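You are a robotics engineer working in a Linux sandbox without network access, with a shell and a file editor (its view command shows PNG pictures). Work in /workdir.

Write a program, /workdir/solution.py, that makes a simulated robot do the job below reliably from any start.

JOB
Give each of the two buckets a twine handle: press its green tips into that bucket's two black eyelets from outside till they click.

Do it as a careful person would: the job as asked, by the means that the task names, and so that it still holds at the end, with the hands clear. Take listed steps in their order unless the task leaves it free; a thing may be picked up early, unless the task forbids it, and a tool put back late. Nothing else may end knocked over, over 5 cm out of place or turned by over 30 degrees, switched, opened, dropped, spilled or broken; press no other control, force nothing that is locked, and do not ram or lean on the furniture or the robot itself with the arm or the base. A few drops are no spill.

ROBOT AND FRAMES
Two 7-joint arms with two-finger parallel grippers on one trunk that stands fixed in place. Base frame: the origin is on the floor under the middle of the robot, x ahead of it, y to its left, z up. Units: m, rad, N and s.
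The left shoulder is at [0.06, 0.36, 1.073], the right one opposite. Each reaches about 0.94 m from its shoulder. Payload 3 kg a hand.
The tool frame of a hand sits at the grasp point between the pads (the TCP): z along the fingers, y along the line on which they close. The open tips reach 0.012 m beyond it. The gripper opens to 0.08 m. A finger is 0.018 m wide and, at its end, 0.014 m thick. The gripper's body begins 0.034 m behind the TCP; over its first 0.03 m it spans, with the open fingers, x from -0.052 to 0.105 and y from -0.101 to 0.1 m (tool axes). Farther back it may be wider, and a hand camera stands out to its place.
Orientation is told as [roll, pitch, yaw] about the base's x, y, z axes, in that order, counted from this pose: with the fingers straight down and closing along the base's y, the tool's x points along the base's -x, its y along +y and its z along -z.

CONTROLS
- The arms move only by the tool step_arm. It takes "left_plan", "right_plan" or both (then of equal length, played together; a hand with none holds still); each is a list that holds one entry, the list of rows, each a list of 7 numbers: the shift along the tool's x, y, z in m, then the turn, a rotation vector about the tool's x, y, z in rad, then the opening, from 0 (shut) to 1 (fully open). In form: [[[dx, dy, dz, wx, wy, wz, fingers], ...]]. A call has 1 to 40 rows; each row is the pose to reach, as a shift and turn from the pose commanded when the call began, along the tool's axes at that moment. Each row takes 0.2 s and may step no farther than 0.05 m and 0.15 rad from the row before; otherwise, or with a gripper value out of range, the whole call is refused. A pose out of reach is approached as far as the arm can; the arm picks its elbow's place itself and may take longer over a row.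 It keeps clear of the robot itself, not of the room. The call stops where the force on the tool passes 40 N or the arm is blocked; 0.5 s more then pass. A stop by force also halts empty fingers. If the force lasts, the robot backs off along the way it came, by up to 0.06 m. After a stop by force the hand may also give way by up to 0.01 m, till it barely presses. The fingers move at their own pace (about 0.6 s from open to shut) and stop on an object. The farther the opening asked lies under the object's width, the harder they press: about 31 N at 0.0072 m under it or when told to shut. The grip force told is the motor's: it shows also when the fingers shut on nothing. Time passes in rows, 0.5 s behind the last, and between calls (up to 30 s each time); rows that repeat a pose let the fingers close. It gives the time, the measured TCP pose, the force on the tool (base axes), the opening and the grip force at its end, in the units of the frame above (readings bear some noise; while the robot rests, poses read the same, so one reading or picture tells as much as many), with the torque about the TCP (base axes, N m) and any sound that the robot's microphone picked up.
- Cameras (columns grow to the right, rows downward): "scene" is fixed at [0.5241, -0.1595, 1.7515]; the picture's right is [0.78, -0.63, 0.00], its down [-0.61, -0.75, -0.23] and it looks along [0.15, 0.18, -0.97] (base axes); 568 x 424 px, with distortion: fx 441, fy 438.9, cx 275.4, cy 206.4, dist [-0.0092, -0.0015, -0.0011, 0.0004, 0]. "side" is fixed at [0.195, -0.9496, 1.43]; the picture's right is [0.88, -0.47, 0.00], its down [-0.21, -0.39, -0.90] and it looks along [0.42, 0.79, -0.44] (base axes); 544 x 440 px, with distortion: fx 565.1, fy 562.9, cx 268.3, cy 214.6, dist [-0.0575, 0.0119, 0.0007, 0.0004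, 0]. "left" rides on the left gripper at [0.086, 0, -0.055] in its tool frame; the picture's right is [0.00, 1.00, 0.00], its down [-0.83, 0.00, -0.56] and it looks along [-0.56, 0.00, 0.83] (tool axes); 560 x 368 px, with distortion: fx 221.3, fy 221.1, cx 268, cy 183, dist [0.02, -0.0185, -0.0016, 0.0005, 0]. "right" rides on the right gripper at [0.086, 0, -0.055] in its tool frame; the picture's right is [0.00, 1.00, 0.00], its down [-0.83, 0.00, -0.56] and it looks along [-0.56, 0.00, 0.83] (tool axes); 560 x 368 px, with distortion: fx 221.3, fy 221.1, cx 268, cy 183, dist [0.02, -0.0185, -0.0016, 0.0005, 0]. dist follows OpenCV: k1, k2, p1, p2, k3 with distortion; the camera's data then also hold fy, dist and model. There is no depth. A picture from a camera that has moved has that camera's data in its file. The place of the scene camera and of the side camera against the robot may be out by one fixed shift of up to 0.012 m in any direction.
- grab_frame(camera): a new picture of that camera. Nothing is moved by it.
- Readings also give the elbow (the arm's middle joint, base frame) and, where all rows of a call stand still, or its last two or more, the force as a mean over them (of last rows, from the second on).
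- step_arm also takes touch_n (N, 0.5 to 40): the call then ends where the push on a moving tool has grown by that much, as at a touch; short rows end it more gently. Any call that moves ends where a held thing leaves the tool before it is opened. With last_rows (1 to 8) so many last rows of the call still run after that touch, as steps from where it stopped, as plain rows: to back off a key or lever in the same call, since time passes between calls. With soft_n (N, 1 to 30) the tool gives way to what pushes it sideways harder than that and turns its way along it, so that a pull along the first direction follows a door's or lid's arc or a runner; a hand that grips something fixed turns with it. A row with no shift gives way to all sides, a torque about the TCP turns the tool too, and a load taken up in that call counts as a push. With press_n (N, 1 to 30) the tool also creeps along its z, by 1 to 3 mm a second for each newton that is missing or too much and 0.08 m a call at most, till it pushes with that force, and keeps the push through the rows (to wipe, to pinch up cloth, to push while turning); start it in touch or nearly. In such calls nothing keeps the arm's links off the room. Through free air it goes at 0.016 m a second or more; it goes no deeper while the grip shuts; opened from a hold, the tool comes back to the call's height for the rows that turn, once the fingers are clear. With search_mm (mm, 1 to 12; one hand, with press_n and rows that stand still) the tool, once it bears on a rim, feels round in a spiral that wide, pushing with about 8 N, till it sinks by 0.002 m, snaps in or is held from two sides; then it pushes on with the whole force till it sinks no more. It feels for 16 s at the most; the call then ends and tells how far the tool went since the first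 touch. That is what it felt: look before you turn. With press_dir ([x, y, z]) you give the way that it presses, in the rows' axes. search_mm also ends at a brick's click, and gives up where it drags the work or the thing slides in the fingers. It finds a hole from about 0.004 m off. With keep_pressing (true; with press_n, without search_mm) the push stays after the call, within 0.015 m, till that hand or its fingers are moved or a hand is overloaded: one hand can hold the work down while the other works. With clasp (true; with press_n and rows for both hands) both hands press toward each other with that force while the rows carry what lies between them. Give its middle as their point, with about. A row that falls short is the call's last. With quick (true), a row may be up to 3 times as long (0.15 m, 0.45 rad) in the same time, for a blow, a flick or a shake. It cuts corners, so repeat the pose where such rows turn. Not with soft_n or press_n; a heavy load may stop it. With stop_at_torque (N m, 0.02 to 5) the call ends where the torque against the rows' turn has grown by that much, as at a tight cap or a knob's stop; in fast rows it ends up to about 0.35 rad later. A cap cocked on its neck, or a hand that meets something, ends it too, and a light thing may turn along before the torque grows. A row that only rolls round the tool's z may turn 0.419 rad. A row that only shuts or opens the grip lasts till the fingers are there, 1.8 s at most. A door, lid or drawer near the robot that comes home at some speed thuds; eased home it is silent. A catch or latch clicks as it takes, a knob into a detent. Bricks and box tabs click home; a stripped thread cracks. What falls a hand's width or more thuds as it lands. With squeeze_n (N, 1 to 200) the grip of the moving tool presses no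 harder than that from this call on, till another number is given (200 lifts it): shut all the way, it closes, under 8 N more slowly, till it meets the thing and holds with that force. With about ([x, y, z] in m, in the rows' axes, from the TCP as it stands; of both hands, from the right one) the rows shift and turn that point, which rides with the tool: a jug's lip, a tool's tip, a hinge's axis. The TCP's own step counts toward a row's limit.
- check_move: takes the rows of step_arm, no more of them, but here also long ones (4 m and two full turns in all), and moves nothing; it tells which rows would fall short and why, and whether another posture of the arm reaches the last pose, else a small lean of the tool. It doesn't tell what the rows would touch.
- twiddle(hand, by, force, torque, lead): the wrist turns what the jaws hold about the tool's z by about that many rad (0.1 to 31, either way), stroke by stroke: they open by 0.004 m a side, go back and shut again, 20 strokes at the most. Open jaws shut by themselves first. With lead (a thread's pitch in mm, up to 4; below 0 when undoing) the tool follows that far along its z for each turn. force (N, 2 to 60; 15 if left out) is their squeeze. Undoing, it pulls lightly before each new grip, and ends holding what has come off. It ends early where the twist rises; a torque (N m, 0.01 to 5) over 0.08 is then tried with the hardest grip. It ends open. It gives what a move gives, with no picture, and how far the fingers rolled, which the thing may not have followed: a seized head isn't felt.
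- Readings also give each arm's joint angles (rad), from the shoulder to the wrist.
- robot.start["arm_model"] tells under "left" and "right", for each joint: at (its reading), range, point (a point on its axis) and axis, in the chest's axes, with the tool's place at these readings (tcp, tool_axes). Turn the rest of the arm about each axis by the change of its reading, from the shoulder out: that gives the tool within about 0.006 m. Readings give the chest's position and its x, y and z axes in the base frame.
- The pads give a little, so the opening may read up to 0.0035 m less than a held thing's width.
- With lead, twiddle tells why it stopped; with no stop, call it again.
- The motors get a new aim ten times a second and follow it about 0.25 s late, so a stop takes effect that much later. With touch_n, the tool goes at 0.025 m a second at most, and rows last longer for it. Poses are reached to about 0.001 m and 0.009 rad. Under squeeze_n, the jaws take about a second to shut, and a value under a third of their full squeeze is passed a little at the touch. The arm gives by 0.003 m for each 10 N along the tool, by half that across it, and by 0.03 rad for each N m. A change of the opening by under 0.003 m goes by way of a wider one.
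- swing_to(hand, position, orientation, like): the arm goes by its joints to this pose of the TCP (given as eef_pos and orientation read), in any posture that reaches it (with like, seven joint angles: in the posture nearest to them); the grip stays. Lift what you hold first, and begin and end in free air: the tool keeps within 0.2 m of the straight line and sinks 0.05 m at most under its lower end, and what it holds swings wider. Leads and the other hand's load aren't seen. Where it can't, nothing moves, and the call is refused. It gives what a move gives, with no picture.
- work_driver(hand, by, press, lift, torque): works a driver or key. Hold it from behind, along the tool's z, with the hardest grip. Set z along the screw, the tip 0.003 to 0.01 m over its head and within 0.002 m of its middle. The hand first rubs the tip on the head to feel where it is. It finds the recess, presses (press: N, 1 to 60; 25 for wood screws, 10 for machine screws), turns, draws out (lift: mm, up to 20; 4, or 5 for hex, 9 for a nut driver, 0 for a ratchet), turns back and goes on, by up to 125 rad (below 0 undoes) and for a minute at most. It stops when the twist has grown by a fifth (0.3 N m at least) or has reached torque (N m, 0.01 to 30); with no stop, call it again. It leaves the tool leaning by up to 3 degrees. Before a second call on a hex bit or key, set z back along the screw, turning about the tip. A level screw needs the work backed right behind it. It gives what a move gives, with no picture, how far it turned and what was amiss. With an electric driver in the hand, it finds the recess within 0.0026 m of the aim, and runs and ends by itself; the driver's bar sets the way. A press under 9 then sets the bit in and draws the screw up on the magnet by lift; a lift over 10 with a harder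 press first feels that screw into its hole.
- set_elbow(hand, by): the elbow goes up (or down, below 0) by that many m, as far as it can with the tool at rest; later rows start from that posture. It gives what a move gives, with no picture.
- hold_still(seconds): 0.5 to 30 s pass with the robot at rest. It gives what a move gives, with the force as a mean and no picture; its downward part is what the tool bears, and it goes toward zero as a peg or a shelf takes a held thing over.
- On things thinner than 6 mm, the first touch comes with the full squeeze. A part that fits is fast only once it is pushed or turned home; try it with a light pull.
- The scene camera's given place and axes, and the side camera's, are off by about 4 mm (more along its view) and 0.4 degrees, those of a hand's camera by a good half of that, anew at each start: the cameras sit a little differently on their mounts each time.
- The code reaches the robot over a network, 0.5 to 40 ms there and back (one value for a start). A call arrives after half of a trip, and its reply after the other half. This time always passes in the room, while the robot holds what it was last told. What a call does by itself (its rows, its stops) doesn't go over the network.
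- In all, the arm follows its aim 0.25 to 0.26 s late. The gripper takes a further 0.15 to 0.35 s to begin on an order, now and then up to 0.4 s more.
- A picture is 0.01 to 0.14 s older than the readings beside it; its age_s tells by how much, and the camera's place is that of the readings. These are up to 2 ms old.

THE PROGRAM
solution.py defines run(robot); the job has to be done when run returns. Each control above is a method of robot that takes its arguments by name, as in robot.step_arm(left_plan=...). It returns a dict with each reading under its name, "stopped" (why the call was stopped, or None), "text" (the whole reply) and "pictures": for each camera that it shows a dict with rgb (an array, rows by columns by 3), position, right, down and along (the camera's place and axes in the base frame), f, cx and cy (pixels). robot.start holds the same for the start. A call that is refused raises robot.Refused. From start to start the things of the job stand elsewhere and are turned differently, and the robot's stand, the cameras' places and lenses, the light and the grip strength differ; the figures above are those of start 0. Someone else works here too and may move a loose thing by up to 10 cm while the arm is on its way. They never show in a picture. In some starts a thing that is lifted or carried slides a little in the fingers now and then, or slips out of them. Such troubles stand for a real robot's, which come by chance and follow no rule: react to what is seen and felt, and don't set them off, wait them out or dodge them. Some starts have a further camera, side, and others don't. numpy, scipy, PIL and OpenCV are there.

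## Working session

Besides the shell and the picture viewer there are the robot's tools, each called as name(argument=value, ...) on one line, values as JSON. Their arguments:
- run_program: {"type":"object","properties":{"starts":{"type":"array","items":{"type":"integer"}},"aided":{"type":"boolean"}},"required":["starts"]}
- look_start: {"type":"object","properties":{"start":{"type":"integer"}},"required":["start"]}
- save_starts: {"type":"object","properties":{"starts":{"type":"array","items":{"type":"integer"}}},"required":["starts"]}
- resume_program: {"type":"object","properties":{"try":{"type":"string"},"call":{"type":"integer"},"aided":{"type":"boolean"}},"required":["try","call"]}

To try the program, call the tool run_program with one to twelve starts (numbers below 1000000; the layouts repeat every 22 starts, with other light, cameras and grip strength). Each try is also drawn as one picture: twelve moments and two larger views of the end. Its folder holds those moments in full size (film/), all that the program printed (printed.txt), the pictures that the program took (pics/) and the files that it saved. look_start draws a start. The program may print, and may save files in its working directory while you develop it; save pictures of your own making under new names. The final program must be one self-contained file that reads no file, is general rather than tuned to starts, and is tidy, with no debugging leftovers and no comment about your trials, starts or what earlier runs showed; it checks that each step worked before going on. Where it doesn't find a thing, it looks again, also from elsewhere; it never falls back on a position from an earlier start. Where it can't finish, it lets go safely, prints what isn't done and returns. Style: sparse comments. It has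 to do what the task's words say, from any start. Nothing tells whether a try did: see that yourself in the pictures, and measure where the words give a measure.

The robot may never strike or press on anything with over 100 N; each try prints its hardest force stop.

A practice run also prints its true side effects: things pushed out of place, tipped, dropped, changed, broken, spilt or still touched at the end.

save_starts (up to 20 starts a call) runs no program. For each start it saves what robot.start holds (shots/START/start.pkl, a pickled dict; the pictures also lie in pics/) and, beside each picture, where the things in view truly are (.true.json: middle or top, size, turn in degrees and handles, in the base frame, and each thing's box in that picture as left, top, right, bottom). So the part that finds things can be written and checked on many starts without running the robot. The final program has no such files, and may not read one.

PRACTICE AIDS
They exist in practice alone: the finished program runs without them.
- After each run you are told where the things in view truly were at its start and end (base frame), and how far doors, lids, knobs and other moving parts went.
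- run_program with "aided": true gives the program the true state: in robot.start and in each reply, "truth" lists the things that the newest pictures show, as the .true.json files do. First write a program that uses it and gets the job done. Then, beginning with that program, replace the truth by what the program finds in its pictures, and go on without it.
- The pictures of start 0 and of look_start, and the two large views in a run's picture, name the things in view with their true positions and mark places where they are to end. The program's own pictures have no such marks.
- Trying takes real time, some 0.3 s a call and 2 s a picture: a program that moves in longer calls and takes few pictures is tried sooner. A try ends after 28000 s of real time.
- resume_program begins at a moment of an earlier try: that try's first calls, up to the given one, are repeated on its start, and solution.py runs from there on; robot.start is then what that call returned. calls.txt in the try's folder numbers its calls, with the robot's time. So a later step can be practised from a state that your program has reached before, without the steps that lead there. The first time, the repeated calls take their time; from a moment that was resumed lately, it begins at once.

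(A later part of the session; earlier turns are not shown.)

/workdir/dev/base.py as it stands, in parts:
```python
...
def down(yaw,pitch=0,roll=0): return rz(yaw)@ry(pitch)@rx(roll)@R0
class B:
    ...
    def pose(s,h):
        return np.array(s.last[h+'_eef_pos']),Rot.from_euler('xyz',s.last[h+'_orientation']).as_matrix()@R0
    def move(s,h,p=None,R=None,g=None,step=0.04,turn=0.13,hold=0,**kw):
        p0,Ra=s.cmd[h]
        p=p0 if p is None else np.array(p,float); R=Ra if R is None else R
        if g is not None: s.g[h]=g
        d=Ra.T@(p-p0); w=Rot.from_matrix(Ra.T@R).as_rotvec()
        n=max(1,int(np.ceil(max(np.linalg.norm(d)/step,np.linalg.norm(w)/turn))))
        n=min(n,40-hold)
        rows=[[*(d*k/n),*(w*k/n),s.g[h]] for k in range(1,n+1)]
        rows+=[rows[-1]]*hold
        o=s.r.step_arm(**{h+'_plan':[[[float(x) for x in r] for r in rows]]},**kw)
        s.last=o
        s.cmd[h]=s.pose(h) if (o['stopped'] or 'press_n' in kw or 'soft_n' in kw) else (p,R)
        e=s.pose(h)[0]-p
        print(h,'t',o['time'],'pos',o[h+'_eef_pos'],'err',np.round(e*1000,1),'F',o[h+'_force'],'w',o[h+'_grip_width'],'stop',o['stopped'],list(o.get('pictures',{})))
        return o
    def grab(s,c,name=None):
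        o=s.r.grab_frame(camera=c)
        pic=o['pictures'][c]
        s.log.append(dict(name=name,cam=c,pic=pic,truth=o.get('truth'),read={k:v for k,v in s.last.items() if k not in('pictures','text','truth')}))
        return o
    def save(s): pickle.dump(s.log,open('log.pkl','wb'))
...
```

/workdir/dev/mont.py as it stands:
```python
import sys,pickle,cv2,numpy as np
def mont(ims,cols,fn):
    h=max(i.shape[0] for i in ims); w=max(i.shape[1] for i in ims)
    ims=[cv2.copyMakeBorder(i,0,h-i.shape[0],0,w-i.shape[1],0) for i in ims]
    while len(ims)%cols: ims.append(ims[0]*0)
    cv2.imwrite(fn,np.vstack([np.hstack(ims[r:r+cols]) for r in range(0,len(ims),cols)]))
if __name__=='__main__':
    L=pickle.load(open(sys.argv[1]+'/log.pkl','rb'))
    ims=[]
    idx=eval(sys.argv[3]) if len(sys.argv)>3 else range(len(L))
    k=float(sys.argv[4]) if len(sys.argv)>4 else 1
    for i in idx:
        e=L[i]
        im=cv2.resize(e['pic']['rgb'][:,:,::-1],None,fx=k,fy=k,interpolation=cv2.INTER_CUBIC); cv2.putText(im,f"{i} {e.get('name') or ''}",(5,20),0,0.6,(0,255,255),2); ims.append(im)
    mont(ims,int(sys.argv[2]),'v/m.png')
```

```bash
cd /workdir; python3 - <<'EOF'
s=open('dev/base.py').read()
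s=s.replace("    def grab(","""    def settle(s,h,t=0.5):
        o=s.last=s.r.hold_still(seconds=t); p,R=s.pose(h)
        print('  settle',h,'t',o['time'],'err',np.round((p-s.cmd[h][0])*1000,1),np.round(Rot.from_matrix(R@s.cmd[h][1].T).as_rotvec()*1000),'F',o[h+'_force'],'T',o[h+'_torque'],'w',o[h+'_grip_width'],o[h+'_finger_force'])
        return o
    def grab(""")
s=s.replace("list(o.get('pictures',{})))","[l for l in o['text'].split('\\n') if not l.startswith(('left','right','chest','time'))])")
s+='''
def U(a): return np.array([np.cos(a),np.sin(a),0.])
Z=np.array([0,0,1.]); D=np.radians
def things(o,n): return [t for t in o['truth'] if t['name']==n]
'''
open('dev/base.py','w').write(s)
EOF
cat > dev/e2.py <<'EOF'
def run(robot):
    b=B(robot)
    t=np.array([0.656,-0.347,0.746]); ya=D(146)
    g=t-0.008*U(ya)
    b.move('right',g+0.25*Z,down(D(70)),g=0.45)
    b.move('right',g+0.05*Z,down(ya)); b.settle('right'); b.settle('right'); b.settle('right',2); b.grab('right','above')
    b.move('right',g+0.01*Z); b.settle('right'); b.settle('right');b.grab('right','at'); b.grab('scene')
    b.move('right',g=0); b.settle('right'); b.grab('right','shut')
    b.move('right',g+0.25*Z); b.settle('right'); b.grab('right','lift'); b.grab('side')
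    c=np.array([0.71,0.075,0]); a=D(-12)
    ha=a+D(18)
    R=down(ha+np.pi/2-np.pi,0,0)
    R=Rot.from_rotvec(D(7)*U(ha+np.pi/2)).as_matrix()@R
    b.move('left',c+0.084*U(ha)+0.95*Z,R,g=0.5); b.settle('left'); b.grab('left','hold above')
    b.move('left',c+0.083*U(ha)+0.872*Z); b.settle('left'); b.grab('left','hold at')
    b.move('left',g=0); b.settle('left'); o=b.grab('left','hold shut'); print(things(o,'eyelet bucket'))
    b.move('right',[0.56,-0.2,1.0],down(D(60)))
    b.move('right',c-0.135*U(a)+0.95*Z,down(a))
    b.move('right',c-0.135*U(a)+0.88*Z); b.settle('right'); b.grab('right','pre')
    b.move('right',c-0.118*U(a)+0.88*Z); b.settle('right'); b.grab('right','pre2'); b.grab('left'); b.grab('side'); o=b.grab('scene')
    print(things(o,'eyelet bucket'),things(o,'handle tip'))
    b.save()
EOF
cat dev/base.py dev/e2.py > solution.py
```

```text
(no output)
```

run_program(starts=[4], aided=true)

```text
start 4: the program ran to its end; ended at 35 s after 38 calls; force stops 0; side effects: eyelet bucket is still touched; handle tipb is still touched; picture: runs/004_start4/film.png
truly, at the start (base frame, m): tipped twine middle [0.744, 0.264, 0.742]; handle tip middle [0.638, 0.222, 0.746], turned 9.0 degrees; handle tip middle [0.63, 0.27, 0.746], turned 9.0 degrees; tipped twine middle [0.764, -0.301, 0.742]; handle tip middle [0.683, -0.307, 0.746], turned -34.0 degrees; handle tip middle [0.656, -0.347, 0.746], turned -34.0 degrees; eyelet bucket middle [0.71, -0.135, 0.812], turned 147.0 degrees; eyelet bucket middle [0.71, 0.075, 0.812], turned 123.0 degrees; orange treat box left inner wall middle [0.688, -0.417, 0.741], turned to 0.0 degrees (shut 90.0, open 0.0); orange treat box left front ear middle [0.613, -0.478, 0.741],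 turned to -0.0 degrees (shut 90.0, open 0.0); orange treat box left wall top middle [0.688, -0.444, 0.741], turned to -0.0 degrees (shut 90.0, open 0.0)
truly, at the end (base frame, m): tipped twine middle [0.744, 0.264, 0.742]; handle tip middle [0.638, 0.222, 0.746], turned 9.0 degrees; handle tip middle [0.63, 0.27, 0.746], turned 9.0 degrees; tipped twine middle [0.61, -0.091, 0.775]; handle tip middle [0.651, -0.247, 0.746], turned -98.0 degrees; handle tip middle [0.584, 0.024, 0.884], turned 145.0 degrees; eyelet bucket middle [0.705, 0.075, 0.812], turned 123.0 degrees; eyelet bucket middle [0.71, -0.135, 0.812], turned 147.0 degrees; leaflet middle [1.01, -0.081, 0.873], turned -94.0 degrees
truly, parts that move: orange treat box left inner wall turns from 90 (shut) to 0 (open) degrees: 0 at the start, 0 to 0 on the way, 0 at the end; orange treat box left front ear turns from 90 (shut) to 0 (open) degrees: -0 at the start, -0 to -0 on the way, -0 at the end; orange treat box left wall top turns from 90 (shut) to 0 (open) degrees: -0 at the start, -0 to -0 on the way, -0 at the end; orange treat box left outer wall turns from 90 (shut) to 0 (open) degrees: -0 at the start, -0 to -0 on the way, -0 at the end; orange treat box left back ear turns from 90 (shut) to 0 (open) degrees: 0 at the start, 0 to 0 on the way, 0 at the end; orange treat box left lid wing turns from 90 (shut) to 0 (open) degrees: 0 at the start, 0 to 0 on the way, 0 at the end; orange treat box front wall turns from 90 (shut) to 0 (open) degrees: 0 at the start, 0 to 0 on the way, 0 at the end; orange treat box back wall turns from 90 (shut) to 0 (open) degrees: -0 at the start, -0 to -0 on the way, -0 at the end
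0, 1.2] T [0.01, -0.01, 0.0] w 0.0112 20.1
left t 20.8 pos [0.7882, 0.0867, 0.9532] err [-5.3  2.9  3.2] F [-0.1, 0.2, -0.6] w 0.0399 stop None []
  settle left t 21.8 err [-5.3  2.7  2.8] [ 1. -5. 19.] F [0.4, -0.2, -0.2] T [0.01, -0.01, 0.01] w 0.0399 0.1
left t 22.8 pos [0.7896, 0.0861, 0.8761] err [-2.9  2.4  4.1] F [-0.1, 0.9, 0.2] w 0.0399 stop None []
  settle left t 23.8 err [-3.   2.3  3.8] [ 2.  0. 19.] F [-0.3, -0.4, 0.5] T [-0.01, 0.01, -0.01] w 0.0399 0.1
left t 24.9 pos [0.7893, 0.0861, 0.8761] err [-3.2  2.4  4.1] F [0.5, 0.6, 0.2] w 0.0036 stop None []
  settle left t 25.9 err [-3.3  2.4  4. ] [ 2.  2. 19.] F [-0.1, 0.6, 0.8] T [-0.03, 0.06, 0.02] w 0.0036 20.1
[{'name': 'eyelet bucket', 'centre': [0.706, 0.075, 0.812], 'size': [0.174, 0.174, 0.144], 'yaw': 123.0, 'tilt': 0, 'foot_top_z': [0.74, 0.884]}, {'name': 'eyelet bucket', 'centre': [0.71, -0.135, 0.812], 'size': [0.174, 0.174, 0.144], 'yaw': 147.0, 'tilt': 0, 'foot_top_z': [0.74, 0.884]}]
right t 28.9 pos [0.5591, -0.1994, 1.0011] err [-0.9  0.6  1.1] F [0.0, -0.7, -0.8] w 0.0112 stop None []
right t 31.1 pos [0.5724, 0.0237, 0.9653] err [ -5.6 -79.4  15.3] F [0.1, -0.7, -1.0] w 0.0112 stop None []
right t 32.1 pos [0.5733, 0.0237, 0.8966] err [ -4.7 -79.4  16.6] F [0.0, 0.2, 1.3] w 0.0112 stop None []
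  settle right t 33.1 err [ -4.5 -79.8  15.7] [  2.   2. 330.] F [-0.1, 0.5, 0.0] T [-0.01, -0.03, 0.0] w 0.0112 20.2
right t 33.8 pos [0.5768, 0.0235, 0.8949] err [-17.8 -76.   14.9] F [0.0, 0.2, 0.6] w 0.0112 stop None []
  settle right t 34.8 err [-17.9 -75.9  14.9] [  2.   2. 330.] F [-0.3, -0.6, 0.1] T [-0.03, -0.02, 0.04] w 0.0112 19.3
[{'name': 'eyelet bucket', 'centre': [0.705, 0.075, 0.812], 'size': [0.174, 0.174, 0.144], 'yaw': 123.0, 'tilt': 0, 'foot_top_z': [0.74, 0.884]}, {'name': 'eyelet bucket', 'centre': [0.71, -0.135, 0.812], 'size': [0.174, 0.174, 0.144], 'yaw': 147.0, 'tilt': 0, 'foot_top_z': [0.74, 0.884]}] [{'name': 'handle tip', 'centre': [0.638, 0.222, 0.746], 'size': [0.012, 0.012, 0.031], 'yaw': 9.0, 'tilt': 90, 'foot_top_z': [0.74, 0.752]}, {'name': 'handle tip', 'centre': [0.63, 0.27, 0.746], 'size': [0.012, 0.012, 0.031], 'yaw': 9.0, 'tilt': 90, 'foot_top_z': [0.74, 0.752]}, {'name': 'handle tip', 'centre': [0.651, -0.247, 0.746], 'size': [0.012, 0.012, 0.031], 'yaw': -98.0, 'tilt': 90, 'foot_top_z': [0.74, 0.752]}, {'name': 'handle tip', 'centre': [0.584, 0.024, 0.884], 'size': [0.012, 0.012, 0.031], 'yaw': 145.0, 'tilt': 90, 'foot_top_z': [0.878, 0.89]}]
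```

```bash
cd /workdir; head -22 runs/004_start4/printed.txt | cut -c1-250; python3 dev/mont.py runs/004_start4 4 "range(14)" 0.85
```

```text
right t 2.5 pos [0.6608, -0.3535, 0.9964] err [-1.8 -2.   0.4] F [-0.2, -0.4, 0.4] w 0.0362 stop None []
right t 5.3 pos [0.6637, -0.3507, 0.7968] err [1.1 0.8 0.8] F [-0.7, 0.7, -0.2] w 0.0362 stop None []
  settle right t 6.3 err [1.  0.7 0.8] [-2.  1. -1.] F [-0.1, 0.7, 0.7] T [0.0, 0.02, 0.02] w 0.0362 0.1
  settle right t 7.3 err [1.  0.7 0.8] [-2.  1. -1.] F [0.1, 0.9, 0.6] T [-0.01, -0.02, 0.01] w 0.0362 0.1
  settle right t 9.8 err [1.  0.7 0.8] [-2.  1. -1.] F [-0.5, 0.2, -0.5] T [-0.01, -0.02, -0.02] w 0.0362 0.1
right t 10.7 pos [0.6628, -0.3504, 0.7569] err [0.2 1.1 0.9] F [0.3, -0.2, 0.3] w 0.0362 stop None []
  settle right t 11.7 err [0.1 0.9 1.1] [-2.  1. -1.] F [1.2, -0.2, 0.3] T [0.0, 0.0, -0.03] w 0.0362 0.0
  settle right t 12.8 err [0.1 0.9 1.1] [-2.  1. -1.] F [-0.3, 0.0, -0.5] T [-0.03, -0.02, 0.0] w 0.0362 0.1
right t 13.9 pos [0.6627, -0.3506, 0.757] err [0.1 0.9 1. ] F [0.1, 0.4, 0.5] w 0.0112 stop None []
  settle right t 14.9 err [0.1 0.9 1. ] [-2.  1. -1.] F [-0.1, -0.5, -0.3] T [0.01, 0.01, 0.0] w 0.0112 20.2
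right t 16.6 pos [0.663, -0.355, 0.9949] err [ 0.4 -3.5 -1.1] F [-0.5, 0.4, -0.4] w 0.0112 stop None []
  settle right t 17.7 err [ 0.4 -3.2 -1.2] [-2.  1. -1.] F [-0.2, 0.0, 1.2] T [0.01, -0.01, 0.0] w 0.0112 20.1
left t 20.8 pos [0.7882, 0.0867, 0.9532] err [-5.3  2.9  3.2] F [-0.1, 0.2, -0.6] w 0.0399 stop None []
  settle left t 21.8 err [-5.3  2.7  2.8] [ 1. -5. 19.] F [0.4, -0.2, -0.2] T [0.01, -0.01, 0.01] w 0.0399 0.1
left t 22.8 pos [0.7896, 0.0861, 0.8761] err [-2.9  2.4  4.1] F [-0.1, 0.9, 0.2] w 0.0399 stop None []
  settle left t 23.8 err [-3.   2.3  3.8] [ 2.  0. 19.] F [-0.3, -0.4, 0.5] T [-0.01, 0.01, -0.01] w 0.0399 0.1
left t 24.9 pos [0.7893, 0.0861, 0.8761] err [-3.2  2.4  4.1] F [0.5, 0.6, 0.2] w 0.0036 stop None []
  settle left t 25.9 err [-3.3  2.4  4. ] [ 2.  2. 19.] F [-0.1, 0.6, 0.8] T [-0.03, 0.06, 0.02] w 0.0036 20.1
[{'name': 'eyelet bucket', 'centre': [0.706, 0.075, 0.812], 'size': [0.174, 0.174, 0.144], 'yaw': 123.0, 'tilt': 0, 'foot_top_z': [0.74, 0.884]}, {'name': 'eyelet bucket', 'centre': [0.71, -0.135, 0.812], 'size': [0.174, 0.174, 0.144], 'yaw': 147.0, 
right t 28.9 pos [0.5591, -0.1994, 1.0011] err [-0.9  0.6  1.1] F [0.0, -0.7, -0.8] w 0.0112 stop None []
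right t 31.1 pos [0.5724, 0.0237, 0.9653] err [ -5.6 -79.4  15.3] F [0.1, -0.7, -1.0] w 0.0112 stop None []
right t 32.1 pos [0.5733, 0.0237, 0.8966] err [ -4.7 -79.4  16.6] F [0.0, 0.2, 1.3] w 0.0112 stop None []
```

View /workdir/v/m.png

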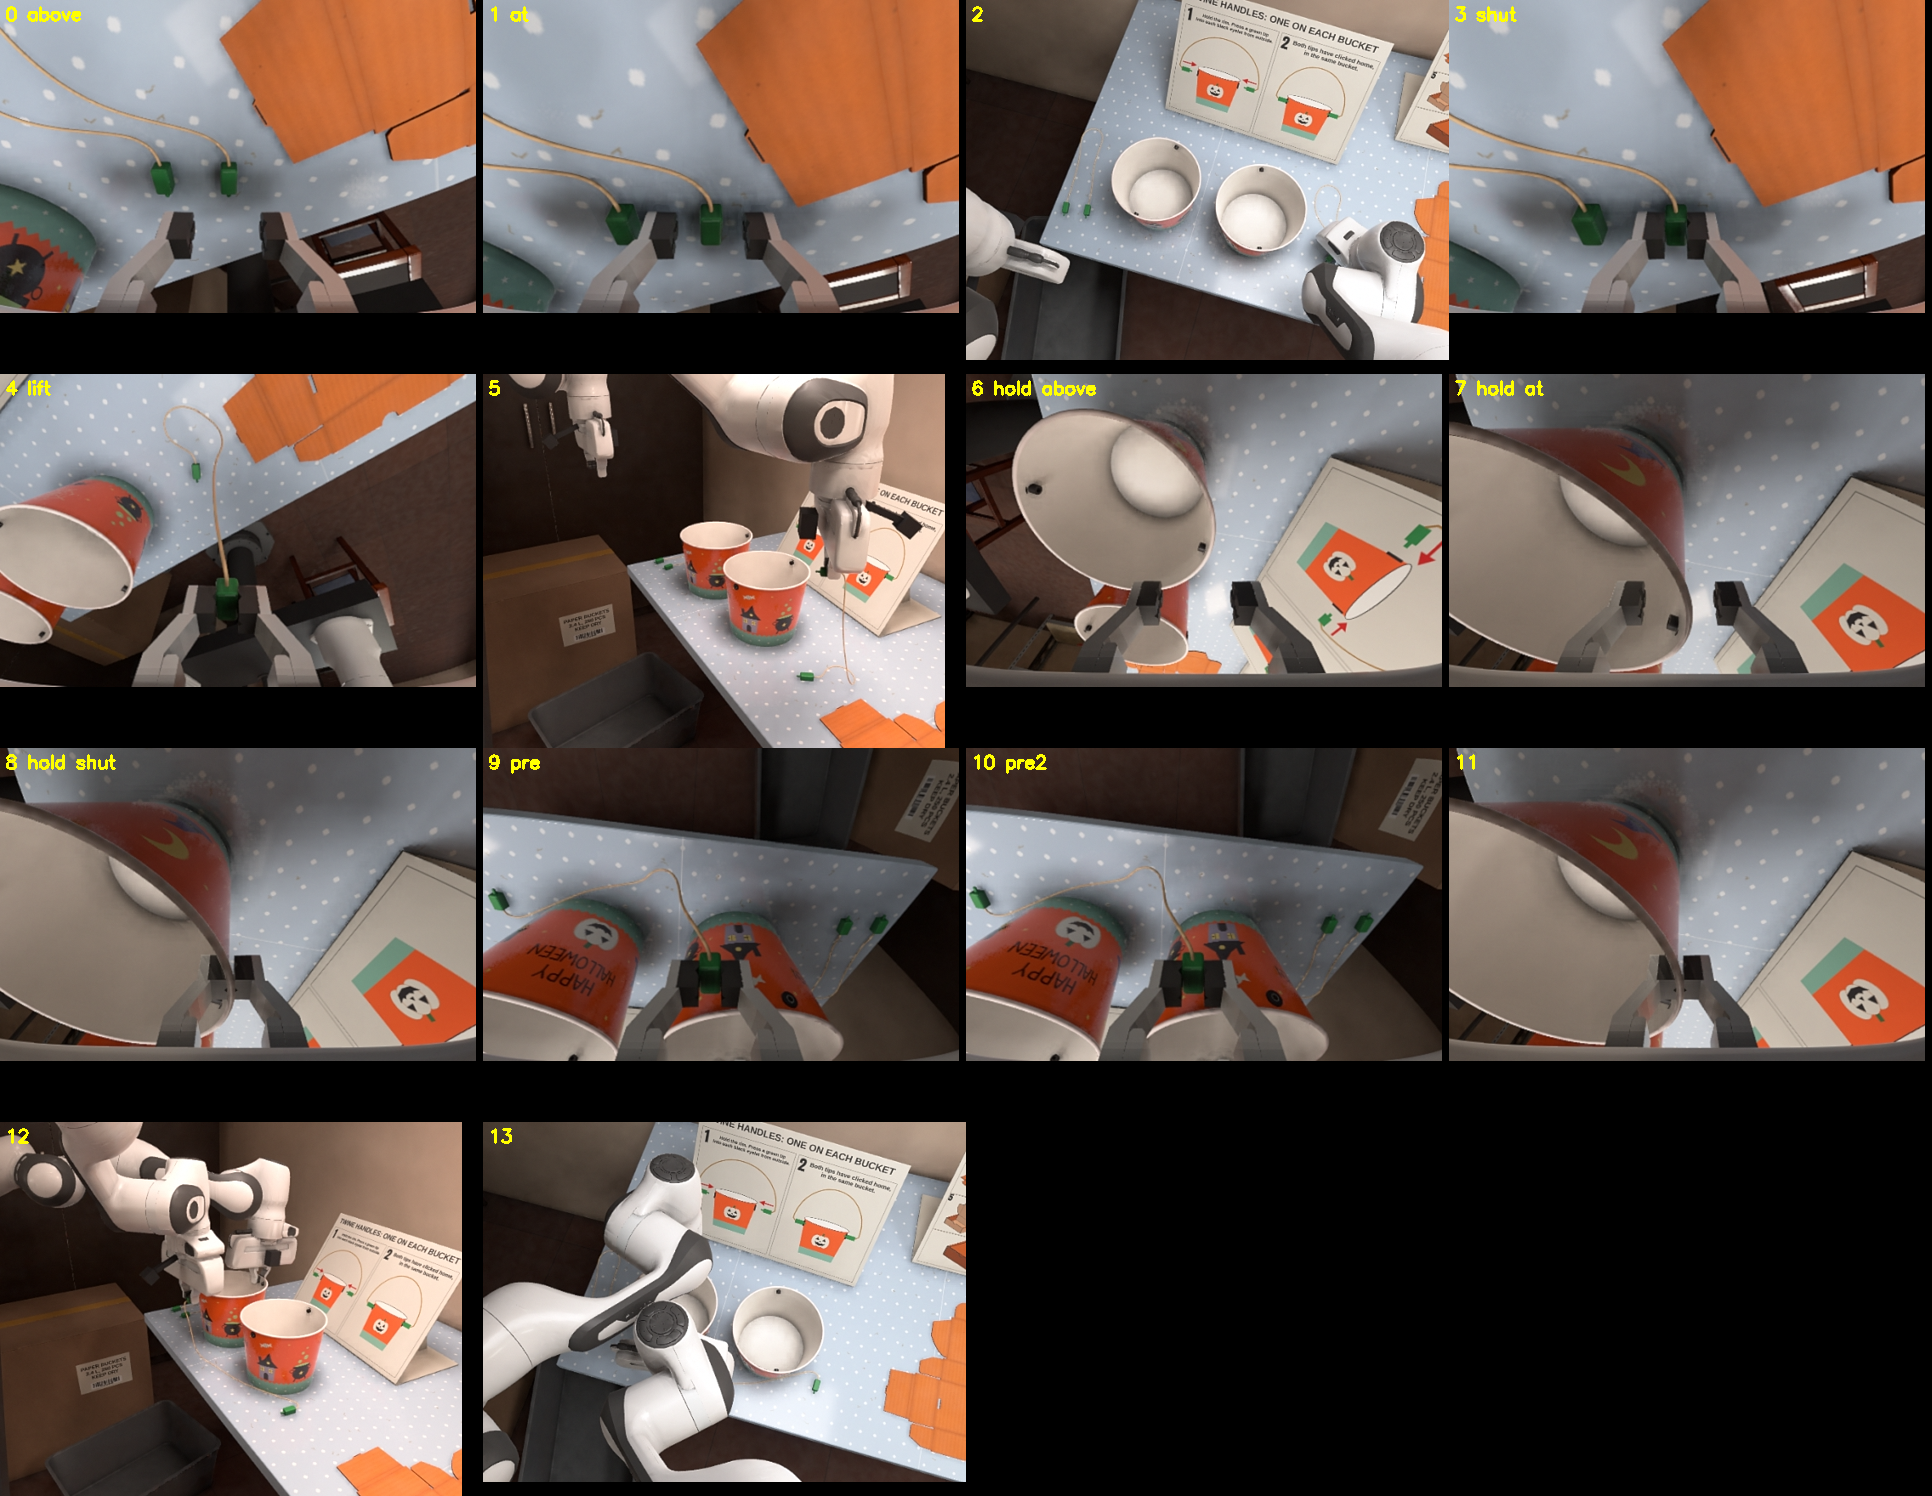

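```bash
cd /workdir; python3 - <<'EOF'
s=open('dev/base.py').read()
s=s.replace("    def grab(","""    def exact(s,h,p,R=None,n=3,tol=0.0004,**kw):
        p=np.array(p,float); R=s.cmd[h][1] if R is None else R
        for i in range(n):
            q,Q=s.pose(h); e=p-q; w=Rot.from_matrix(R@Q.T).as_rotvec()
            print('   exact err',np.round(-e*1000,2),np.round(-w*1000))
            if np.linalg.norm(e)<tol and np.linalg.norm(w)<0.01: break
            s.move(h,s.cmd[h][0]+e,Rot.from_rotvec(w).as_matrix()@s.cmd[h][1],hold=1,**kw)
    def path(s,h,poses,**kw):
        p0,Ra=s.cmd[h]
        rows=[[*(Ra.T@(p-p0)),*Rot.from_matrix(Ra.T@R).as_rotvec(),s.g[h]] for p,R in poses]
        o=s.last=s.r.step_arm(**{h+'_plan':[[[float(x) for x in r] for r in rows]]},**kw)
        s.cmd[h]=s.pose(h) if o['stopped'] else poses[-1]
        print(h,'path t',o['time'],'err',np.round((s.pose(h)[0]-poses[-1][0])*1000,1),o[h+'_force'],o[h+'_grip_width'],o['stopped'])
    def grab(""")
s+='''
def rimpose(c,az,side,z=0.868,tilt=D(7),r=0.083):
    return np.array([c[0],c[1],z])+r*U(az),Rot.from_rotvec(tilt*U(az+np.pi/2)).as_matrix()@down(az+side*np.pi/2)
'''
open('dev/base.py','w').write(s)
EOF
cat > dev/e3.py <<'EOF'
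def run(robot):
    b=B(robot)
    c=np.array([0.71,-0.135,0]); a=D(12)
    b.move('right',[0.6,-0.4,1.05],down(D(70)),g=0.45)
    ha=a+D(162)
    p,R=rimpose(c,ha,-1)
    b.move('left',p+0.13*Z,R,g=0.4); b.move('left',p+0.04*Z); b.exact('left',p+0.04*Z,R); b.move('left',b.cmd['left'][0]-0.04*Z); b.exact('left',p,R)
    b.move('left',g=0); o=b.grab('left','hold'); print(things(o,'eyelet bucket'))
    b.path('left',[rimpose(c,ha-D(57)*k/15,-1,z=0.869) for k in range(1,16)])
    b.exact('left',*rimpose(c,ha-D(57),-1))
    o=b.grab('left','turned'); print(things(o,'eyelet bucket'))
    t=np.array([0.656,-0.347,0.746]); ya=D(146)
    g=t-0.008*U(ya)
    R=down(ya,D(-10))
    b.move('right',g+0.25*Z,R); b.move('right',g+0.03*Z); b.exact('right',g+0.03*Z,R)
    b.move('right',b.cmd['right'][0]-0.021*Z);  b.exact('right',g+0.009*Z,R); b.grab('right','at')
    b.move('right',g=0);  b.grab('right','shut')
    print('GRIP',b.pose('right'))
    b.move('right',g+0.135*Z); b.grab('right','lift')
    a=a-D(57); R=down(a+np.pi,D(-10))
    for r in (0.145,0.13,0.118):
        p=c+r*U(a)+0.879*Z
        b.move('right',p,R); b.exact('right',p,R); o=b.grab('right','pre')
        print(things(o,'eyelet bucket'),things(o,'handle tip'))
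    b.grab('left'); b.grab('side'); b.grab('scene')
    b.save()
EOF
cat dev/base.py dev/e3.py > solution.py
```

```text
(no output)
```

run_program(starts=[4], aided=true)

```text
start 4: the program ran to its end; ended at 44 s after 47 calls; force stops 0; side effects: eyelet bucket is still touched; handle tipb is still touched; picture: runs/005_start4/film.png
truly, at the start (base frame, m): tipped twine middle [0.744, 0.264, 0.742]; handle tip middle [0.638, 0.222, 0.746], turned 9.0 degrees; handle tip middle [0.63, 0.27, 0.746], turned 9.0 degrees; tipped twine middle [0.764, -0.301, 0.742]; handle tip middle [0.683, -0.307, 0.746], turned -34.0 degrees; handle tip middle [0.656, -0.347, 0.746], turned -34.0 degrees; eyelet bucket middle [0.71, -0.135, 0.812], turned 147.0 degrees; eyelet bucket middle [0.71, 0.075, 0.812], turned 123.0 degrees; orange treat box left inner wall middle [0.688, -0.417, 0.741], turned to 0.0 degrees (shut 90.0, open 0.0); orange treat box left front ear middle [0.613, -0.478, 0.741], turned to -0.0 degrees (shut 90.0, open 0.0); orange treat box left wall top middle [0.688, -0.444, 0.741], turned to -0.0 degrees (shut 90.0, open 0.0)
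truly, at the end (base frame, m): tipped twine middle [0.744, 0.264, 0.742]; handle tip middle [0.638, 0.222, 0.746], turned 9.0 degrees; handle tip middle [0.63, 0.27, 0.746], turned 9.0 degrees; tipped twine middle [0.789, -0.275, 0.768]; handle tip middle [0.683, -0.307, 0.746], turned -34.0 degrees; handle tip middle [0.789, -0.213, 0.871], turned 66.0 degrees; eyelet bucket middle [0.71, -0.134, 0.812], turned 90.0 degrees; eyelet bucket middle [0.71, 0.075, 0.812], turned 123.0 degrees; leaflet middle [1.01, -0.081, 0.873], turned -94.0 degrees; orange treat box left inner wall middle [0.688, -0.417, 0.741], turned to 0.0 degrees (shut 90.0, open 0.0); orange treat box left wall top middle [0.688, -0.444, 0.741], turned to -0.0 degrees (shut 90.0, open 0.0); orange treat box left back ear middle [0.763, -0.478, 0.741], turned to 0.0 degrees (shut 90.0, open 0.0); orange treat box left outer wall middle [0.688, -0.472, 0.741], turned to -0.0 degrees (shut 90.0, open 0.0); orange treat box left lid wing middle [0.84, -0.491, 0.741], turned to 0.0 degrees (shut 90.0, open 0.0); orange treat box left front ear middle [0.613, -0.478, 0.741], turned to -0.0 degrees (shut 90.0, open 0.0); orange treat box back wall middle [0.764, -0.58, 0.741], turned to -0.0 degrees (shut 90.0, open 0.0)
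truly, parts that move: orange treat box left inner wall turns from 90 (shut) to 0 (open) degrees: 0 at the start, 0 to 0 on the way, 0 at the end; orange treat box left front ear turns from 90 (shut) to 0 (open) degrees: -0 at the start, -0 to -0 on the way, -0 at the end; orange treat box left wall top turns from 90 (shut) to 0 (open) degrees: -0 at the start, -0 to -0 on the way, -0 at the end; orange treat box left outer wall turns from 90 (shut) to 0 (open) degrees: -0 at the start, -0 to -0 on the way, -0 at the end; orange treat box front wall turns from 90 (shut) to 0 (open) degrees: 0 at the start, 0 to 0 on the way, 0 at the end; orange treat box left back ear turns from 90 (shut) to 0 (open) degrees: 0 at the start, 0 to 0 on the way, 0 at the end; orange treat box back wall turns from 90 (shut) to 0 (open) degrees: -0 at the start, -0 to -0 on the way, -0 at the end; orange treat box left lid wing turns from 90 (shut) to 0 (open) degrees: 0 at the start, 0 to 0 on the way, 0 at the end
, 0.6] w 0.0115 stop None []
   exact err [-0.02 -0.28  0.3 ] [-3. -2. -2.]
right t 39.9 pos [0.8018, -0.2267, 0.8792] err [-0.1 -0.1  0.5] F [1.0, -0.9, -0.1] w 0.0115 stop None []
   exact err [-0.12  0.22  0.2 ] [-2. -2. -2.]
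[{'name': 'eyelet bucket', 'centre': [0.71, -0.134, 0.812], 'size': [0.174, 0.174, 0.144], 'yaw': 90.0, 'tilt': 0, 'foot_top_z': [0.74, 0.885]}, {'name': 'eyelet bucket', 'centre': [0.71, 0.075, 0.812], 'size': [0.174, 0.174, 0.144], 'yaw': 123.0, 'tilt': 0, 'foot_top_z': [0.74, 0.884]}] [{'name': 'handle tip', 'centre': [0.638, 0.222, 0.746], 'size': [0.012, 0.012, 0.031], 'yaw': 9.0, 'tilt': 90, 'foot_top_z': [0.74, 0.752]}, {'name': 'handle tip', 'centre': [0.63, 0.27, 0.746], 'size': [0.012, 0.012, 0.031], 'yaw': 9.0, 'tilt': 90, 'foot_top_z': [0.74, 0.752]}, {'name': 'handle tip', 'centre': [0.683, -0.307, 0.746], 'size': [0.012, 0.012, 0.031], 'yaw': -34.0, 'tilt': 90, 'foot_top_z': [0.74, 0.752]}, {'name': 'handle tip', 'centre': [0.796, -0.221, 0.871], 'size': [0.012, 0.012, 0.031], 'yaw': 63.0, 'tilt': 90, 'foot_top_z': [0.865, 0.877]}]
right t 40.8 pos [0.7938, -0.219, 0.8796] err [ 0.4 -0.6  0.6] F [-0.8, -0.2, 0.3] w 0.0115 stop None []
   exact err [ 0.36 -0.56  0.6 ] [-2. -2. -2.]
right t 41.7 pos [0.7926, -0.2181, 0.8793] err [-0.5 -0.2  0.9] F [0.1, 0.8, -0.3] w 0.0115 stop None []
   exact err [-0.84  0.34  0.3 ] [-2. -2. -2.]
right t 42.6 pos [0.7932, -0.218, 0.878] err [-0.7  0.2 -0.1] F [-0.9, -0.3, -0.3] w 0.0115 stop None []
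   exact err [-0.24  0.44 -1.  ] [5. 1. 8.]
right t 43.5 pos [0.7944, -0.2184, 0.8795] err [0.2 0.3 0.4] F [0.7, 0.4, -0.7] w 0.0115 stop None []
[{'name': 'eyelet bucket', 'centre': [0.71, -0.134, 0.812], 'size': [0.174, 0.174, 0.144], 'yaw': 90.0, 'tilt': 0, 'foot_top_z': [0.74, 0.885]}, {'name': 'eyelet bucket', 'centre': [0.71, 0.075, 0.812], 'size': [0.174, 0.174, 0.144], 'yaw': 123.0, 'tilt': 0, 'foot_top_z': [0.74, 0.884]}] [{'name': 'handle tip', 'centre': [0.638, 0.222, 0.746], 'size': [0.012, 0.012, 0.031], 'yaw': 9.0, 'tilt': 90, 'foot_top_z': [0.74, 0.752]}, {'name': 'handle tip', 'centre': [0.63, 0.27, 0.746], 'size': [0.012, 0.012, 0.031], 'yaw': 9.0, 'tilt': 90, 'foot_top_z': [0.74, 0.752]}, {'name': 'handle tip', 'centre': [0.683, -0.307, 0.746], 'size': [0.012, 0.012, 0.031], 'yaw': -34.0, 'tilt': 90, 'foot_top_z': [0.74, 0.752]}, {'name': 'handle tip', 'centre': [0.789, -0.213, 0.871], 'size': [0.012, 0.012, 0.031], 'yaw': 66.0, 'tilt': 90, 'foot_top_z': [0.865, 0.877]}]
```

```bash
cd /workdir; grep -v "^\[{" runs/005_start4/printed.txt | cut -c1-110 | awk '/exact|GRIP|path/'; python3 dev/mont.py runs/005_start4 3 "[1,3,4,5,7,8]" 1; tail -5 runs/005_start4/calls.txt
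```

```text
   exact err [-0.65  0.82  1.4 ] [0. 0. 2.]
   exact err [ 0.65 -0.48 -0.8 ] [0. 1. 4.]
   exact err [ 0.75 -0.48  0.3 ] [ 0.  1. -5.]
   exact err [0.95 0.42 0.8 ] [ 0.  2. -5.]
   exact err [-1.25 -0.08 -0.5 ] [ 3. -7.  3.]
   exact err [-0.35 -0.18 -0.2 ] [0. 2. 4.]
left path t 18.0 err [-1.  -0.4  0.4] [-0.1, -0.1, -0.4] 0.0004 None
   exact err [-1.02 -0.35  1.4 ] [-3.  1.  2.]
   exact err [ 0.48  0.45 -0.2 ] [-3. -1.  4.]
   exact err [ 0.48 -0.55  0.7 ] [ 7.  1. -5.]
   exact err [-0.13 -0.63 -0.8 ] [ 1. -2. -5.]
   exact err [-0.43  0.27  0.5 ] [ 2. -1.  4.]
   exact err [-0.43  0.17  0.4 ] [ 2. -1.  4.]
   exact err [ 0.47 -1.03 -0.9 ] [-6. -0. -4.]
   exact err [ 0.37 -0.13 -0.2 ] [ 2.  3. -4.]
   exact err [0.07 0.57 0.9 ] [1. 1. 5.]
GRIP (array([ 0.6628, -0.3512,  0.7548]), array([[ 0.81490614, -0.56139726, -0.1440871 ],
   exact err [2.67 0.83 0.6 ] [-3. -2. -2.]
   exact err [-1.03 -0.27 -1.3 ] [-1. -1. -2.]
   exact err [-1.43  0.23  0.5 ] [7. 1. 8.]
   exact err [-0.02 -0.28  0.3 ] [-3. -2. -2.]
   exact err [-0.12  0.22  0.2 ] [-2. -2. -2.]
   exact err [ 0.36 -0.56  0.6 ] [-2. -2. -2.]
   exact err [-0.84  0.34  0.3 ] [-2. -2. -2.]
   exact err [-0.24  0.44 -1.  ] [5. 1. 8.]
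43 43.5 s step_arm
44 43.5 s grab_frame
45 43.5 s grab_frame
46 43.6 s grab_frame
47 43.6 s grab_frame
```

View /workdir/v/m.png

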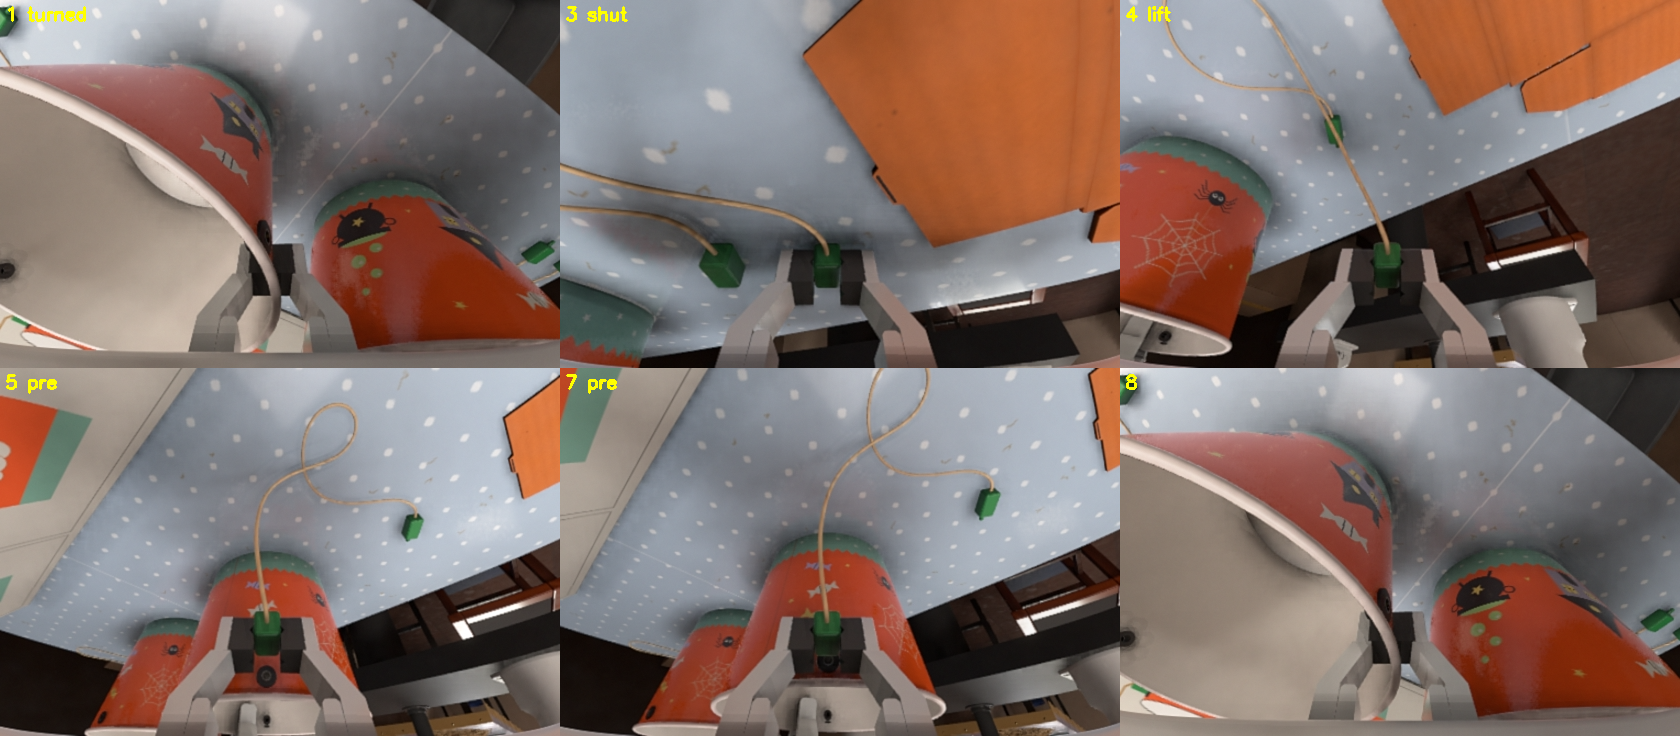

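```bash
cd /workdir; cat > dev/e4.py <<'EOF'
def run(robot):
    b=B(robot); b.g={'left':0,'right':0}
    c=np.array([0.71,-0.134,0]); a=D(-45); n=-U(a)
    p0,R=b.pose('right'); b.cmd['right']=(p0,R)
    import io,contextlib
    for k in [4,8,10,12,13,14,15,16,17,18,19,20,21,22,23,24,25]:
        with contextlib.redirect_stdout(io.StringIO()):
            o=b.move('right',p0+n*k/1000-0.0007*Z,hold=3)
        p=b.pose('right')[0]-p0
        extra=[l for l in o['text'].split('\n') if not l.startswith(('left','right','chest','time'))]
        print(k,np.round(np.array([p@n,p@U(a+np.pi/2),p[2]])*1000,1),'F',round(np.array(o['right_force'])@n,1),round(np.array(o['right_force'])@U(a+np.pi/2),1),o['right_force'][2],'FL',round(np.array(o['left_force'])@n,1),extra)
        if k in(12,16,20): b.grab('right',str(k))
        if abs(np.array(o['right_force'])@n)>20: break
    b.grab('right'); b.grab('left')
    b.move('right',g=0.4); b.move('right',b.cmd['right'][0]+0.05*Z);b.grab('right');b.grab('left')
    b.save()
EOF
cat dev/base.py dev/e4.py > solution.py
```

```text
(no output)
```

resume_program(try="005_start4", call=43, aided=true)

```text
start 4: the program ran to its end; ended at 68 s after 26 calls; force stops 0; side effects: eyelet bucket is still touched; picture: runs/006_start4/film.png
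truly, at the start (base frame, m): tipped twine middle [0.744, 0.264, 0.742]; handle tip middle [0.638, 0.222, 0.746], turned 9.0 degrees; handle tip middle [0.63, 0.27, 0.746], turned 9.0 degrees; tipped twine middle [0.764, -0.301, 0.742]; handle tip middle [0.683, -0.307, 0.746], turned -34.0 degrees; handle tip middle [0.656, -0.347, 0.746], turned -34.0 degrees; eyelet bucket middle [0.71, -0.135, 0.812], turned 147.0 degrees; eyelet bucket middle [0.71, 0.075, 0.812], turned 123.0 degrees; orange treat box left inner wall middle [0.688, -0.417, 0.741], turned to 0.0 degrees (shut 90.0, open 0.0); orange treat box left front ear middle [0.613, -0.478, 0.741], turned to -0.0 degrees (shut 90.0, open 0.0); orange treat box left wall top middle [0.688, -0.444, 0.741], turned to -0.0 degrees (shut 90.0, open 0.0)
truly, at the end (base frame, m): tipped twine middle [0.744, 0.264, 0.742]; handle tip middle [0.638, 0.222, 0.746], turned 9.0 degrees; handle tip middle [0.63, 0.27, 0.746], turned 9.0 degrees; tipped twine middle [0.78, -0.263, 0.767]; handle tip middle [0.683, -0.307, 0.746], turned -133.0 degrees; handle tip middle [0.776, -0.199, 0.872], turned -30.0 degrees; eyelet bucket middle [0.71, -0.134, 0.813], turned 90.0 degrees; eyelet bucket middle [0.71, 0.075, 0.812], turned 123.0 degrees; leaflet middle [1.01, -0.081, 0.873], turned -94.0 degrees; orange treat box left inner wall middle [0.688, -0.417, 0.741], turned to 0.0 degrees (shut 90.0, open 0.0); orange treat box left wall top middle [0.688, -0.444, 0.741], turned to -0.0 degrees (shut 90.0, open 0.0); orange treat box left back ear middle [0.763, -0.478, 0.741], turned to 0.0 degrees (shut 90.0, open 0.0); orange treat box left outer wall middle [0.688, -0.472, 0.741], turned to -0.0 degrees (shut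 90.0, open 0.0); orange treat box left lid wing middle [0.84, -0.491, 0.741], turned to 0.0 degrees (shut 90.0, open 0.0); orange treat box left front ear middle [0.613, -0.478, 0.741], turned to -0.0 degrees (shut 90.0, open 0.0); orange treat box back wall middle [0.764, -0.58, 0.741], turned to -0.0 degrees (shut 90.0, open 0.0)
truly, parts that move: orange treat box left inner wall turns from 90 (shut) to 0 (open) degrees: 0 at the start, 0 to 0 on the way, 0 at the end; orange treat box left front ear turns from 90 (shut) to 0 (open) degrees: -0 at the start, -0 to -0 on the way, -0 at the end; orange treat box left wall top turns from 90 (shut) to 0 (open) degrees: -0 at the start, -0 to -0 on the way, -0 at the end; orange treat box left outer wall turns from 90 (shut) to 0 (open) degrees: -0 at the start, -0 to -0 on the way, -0 at the end; orange treat box front wall turns from 90 (shut) to 0 (open) degrees: 0 at the start, 0 to 0 on the way, 0 at the end; orange treat box left back ear turns from 90 (shut) to 0 (open) degrees: 0 at the start, 0 to 0 on the way, 0 at the end; orange treat box back wall turns from 90 (shut) to 0 (open) degrees: -0 at the start, -0 to -0 on the way, -0 at the end; orange treat box left lid wing turns from 90 (shut) to 0 (open) degrees: 0 at the start, 0 to 0 on the way, 0 at the end
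4 [ 4.  -0.5  0.1] F 0.1 -0.4 0.0 FL -0.1 []
8 [ 7.2 -0.1 -0.2] F -0.4 0.4 -0.4 FL 0.7 []
10 [10.4 -0.6 -0.8] F -0.2 0.2 0.5 FL 0.7 []
12 [11.  -0.3 -0.7] F 0.4 -0.5 0.8 FL -0.9 []
13 [12.1 -0.1 -0.6] F -0.3 -0.7 -0.4 FL 0.0 []
14 [13.1 -0.4 -0.6] F -1.6 -0.3 0.3 FL 1.4 []
15 [13.8 -0.6 -0.6] F -3.4 0.4 0.3 FL 2.3 []
16 [14.8 -0.7 -0.4] F -4.2 -0.9 0.8 FL 3.9 []
17 [15.4 -1.4 -0.7] F -3.3 -0.8 0.8 FL 4.5 []
18 [16.7 -1.7 -0.7] F -5.3 -0.2 1.6 FL 4.5 []
19 [17.2 -1.8 -0.6] F -5.4 -1.4 1.4 FL 5.2 []
20 [19.  -1.1 -0.4] F -4.3 -0.5 1.3 FL 4.7 []
21 [20.4 -0.7 -0.4] F -4.3 -0.6 0.6 FL 4.1 ['heard: snap']
22 [20.8 -1.  -0.6] F -4.9 -0.2 1.1 FL 4.5 []
23 [20.9 -1.  -0.6] F -6.6 -1.6 0.1 FL 6.9 []
24 [21.4 -2.1 -0.4] F -7.8 -1.6 0.7 FL 6.6 []
25 [21.6 -2.1 -0.1] F -8.3 -0.1 0.5 FL 8.6 []
right t 67.1 pos [0.7757, -0.2011, 0.8778] err [-1.  -0.4 -1. ] F [0.4, 0.1, 0.0] w 0.0322 stop None []
right t 68.0 pos [0.7762, -0.201, 0.9266] err [-0.5 -0.3 -2.2] F [-0.3, -0.3, 0.3] w 0.0322 stop None []
```

```bash
cd /workdir
python3 dev/mont.py runs/006_start4 3 "[0,2,3,4,5,6]" 1
```

```text
(no output)
```

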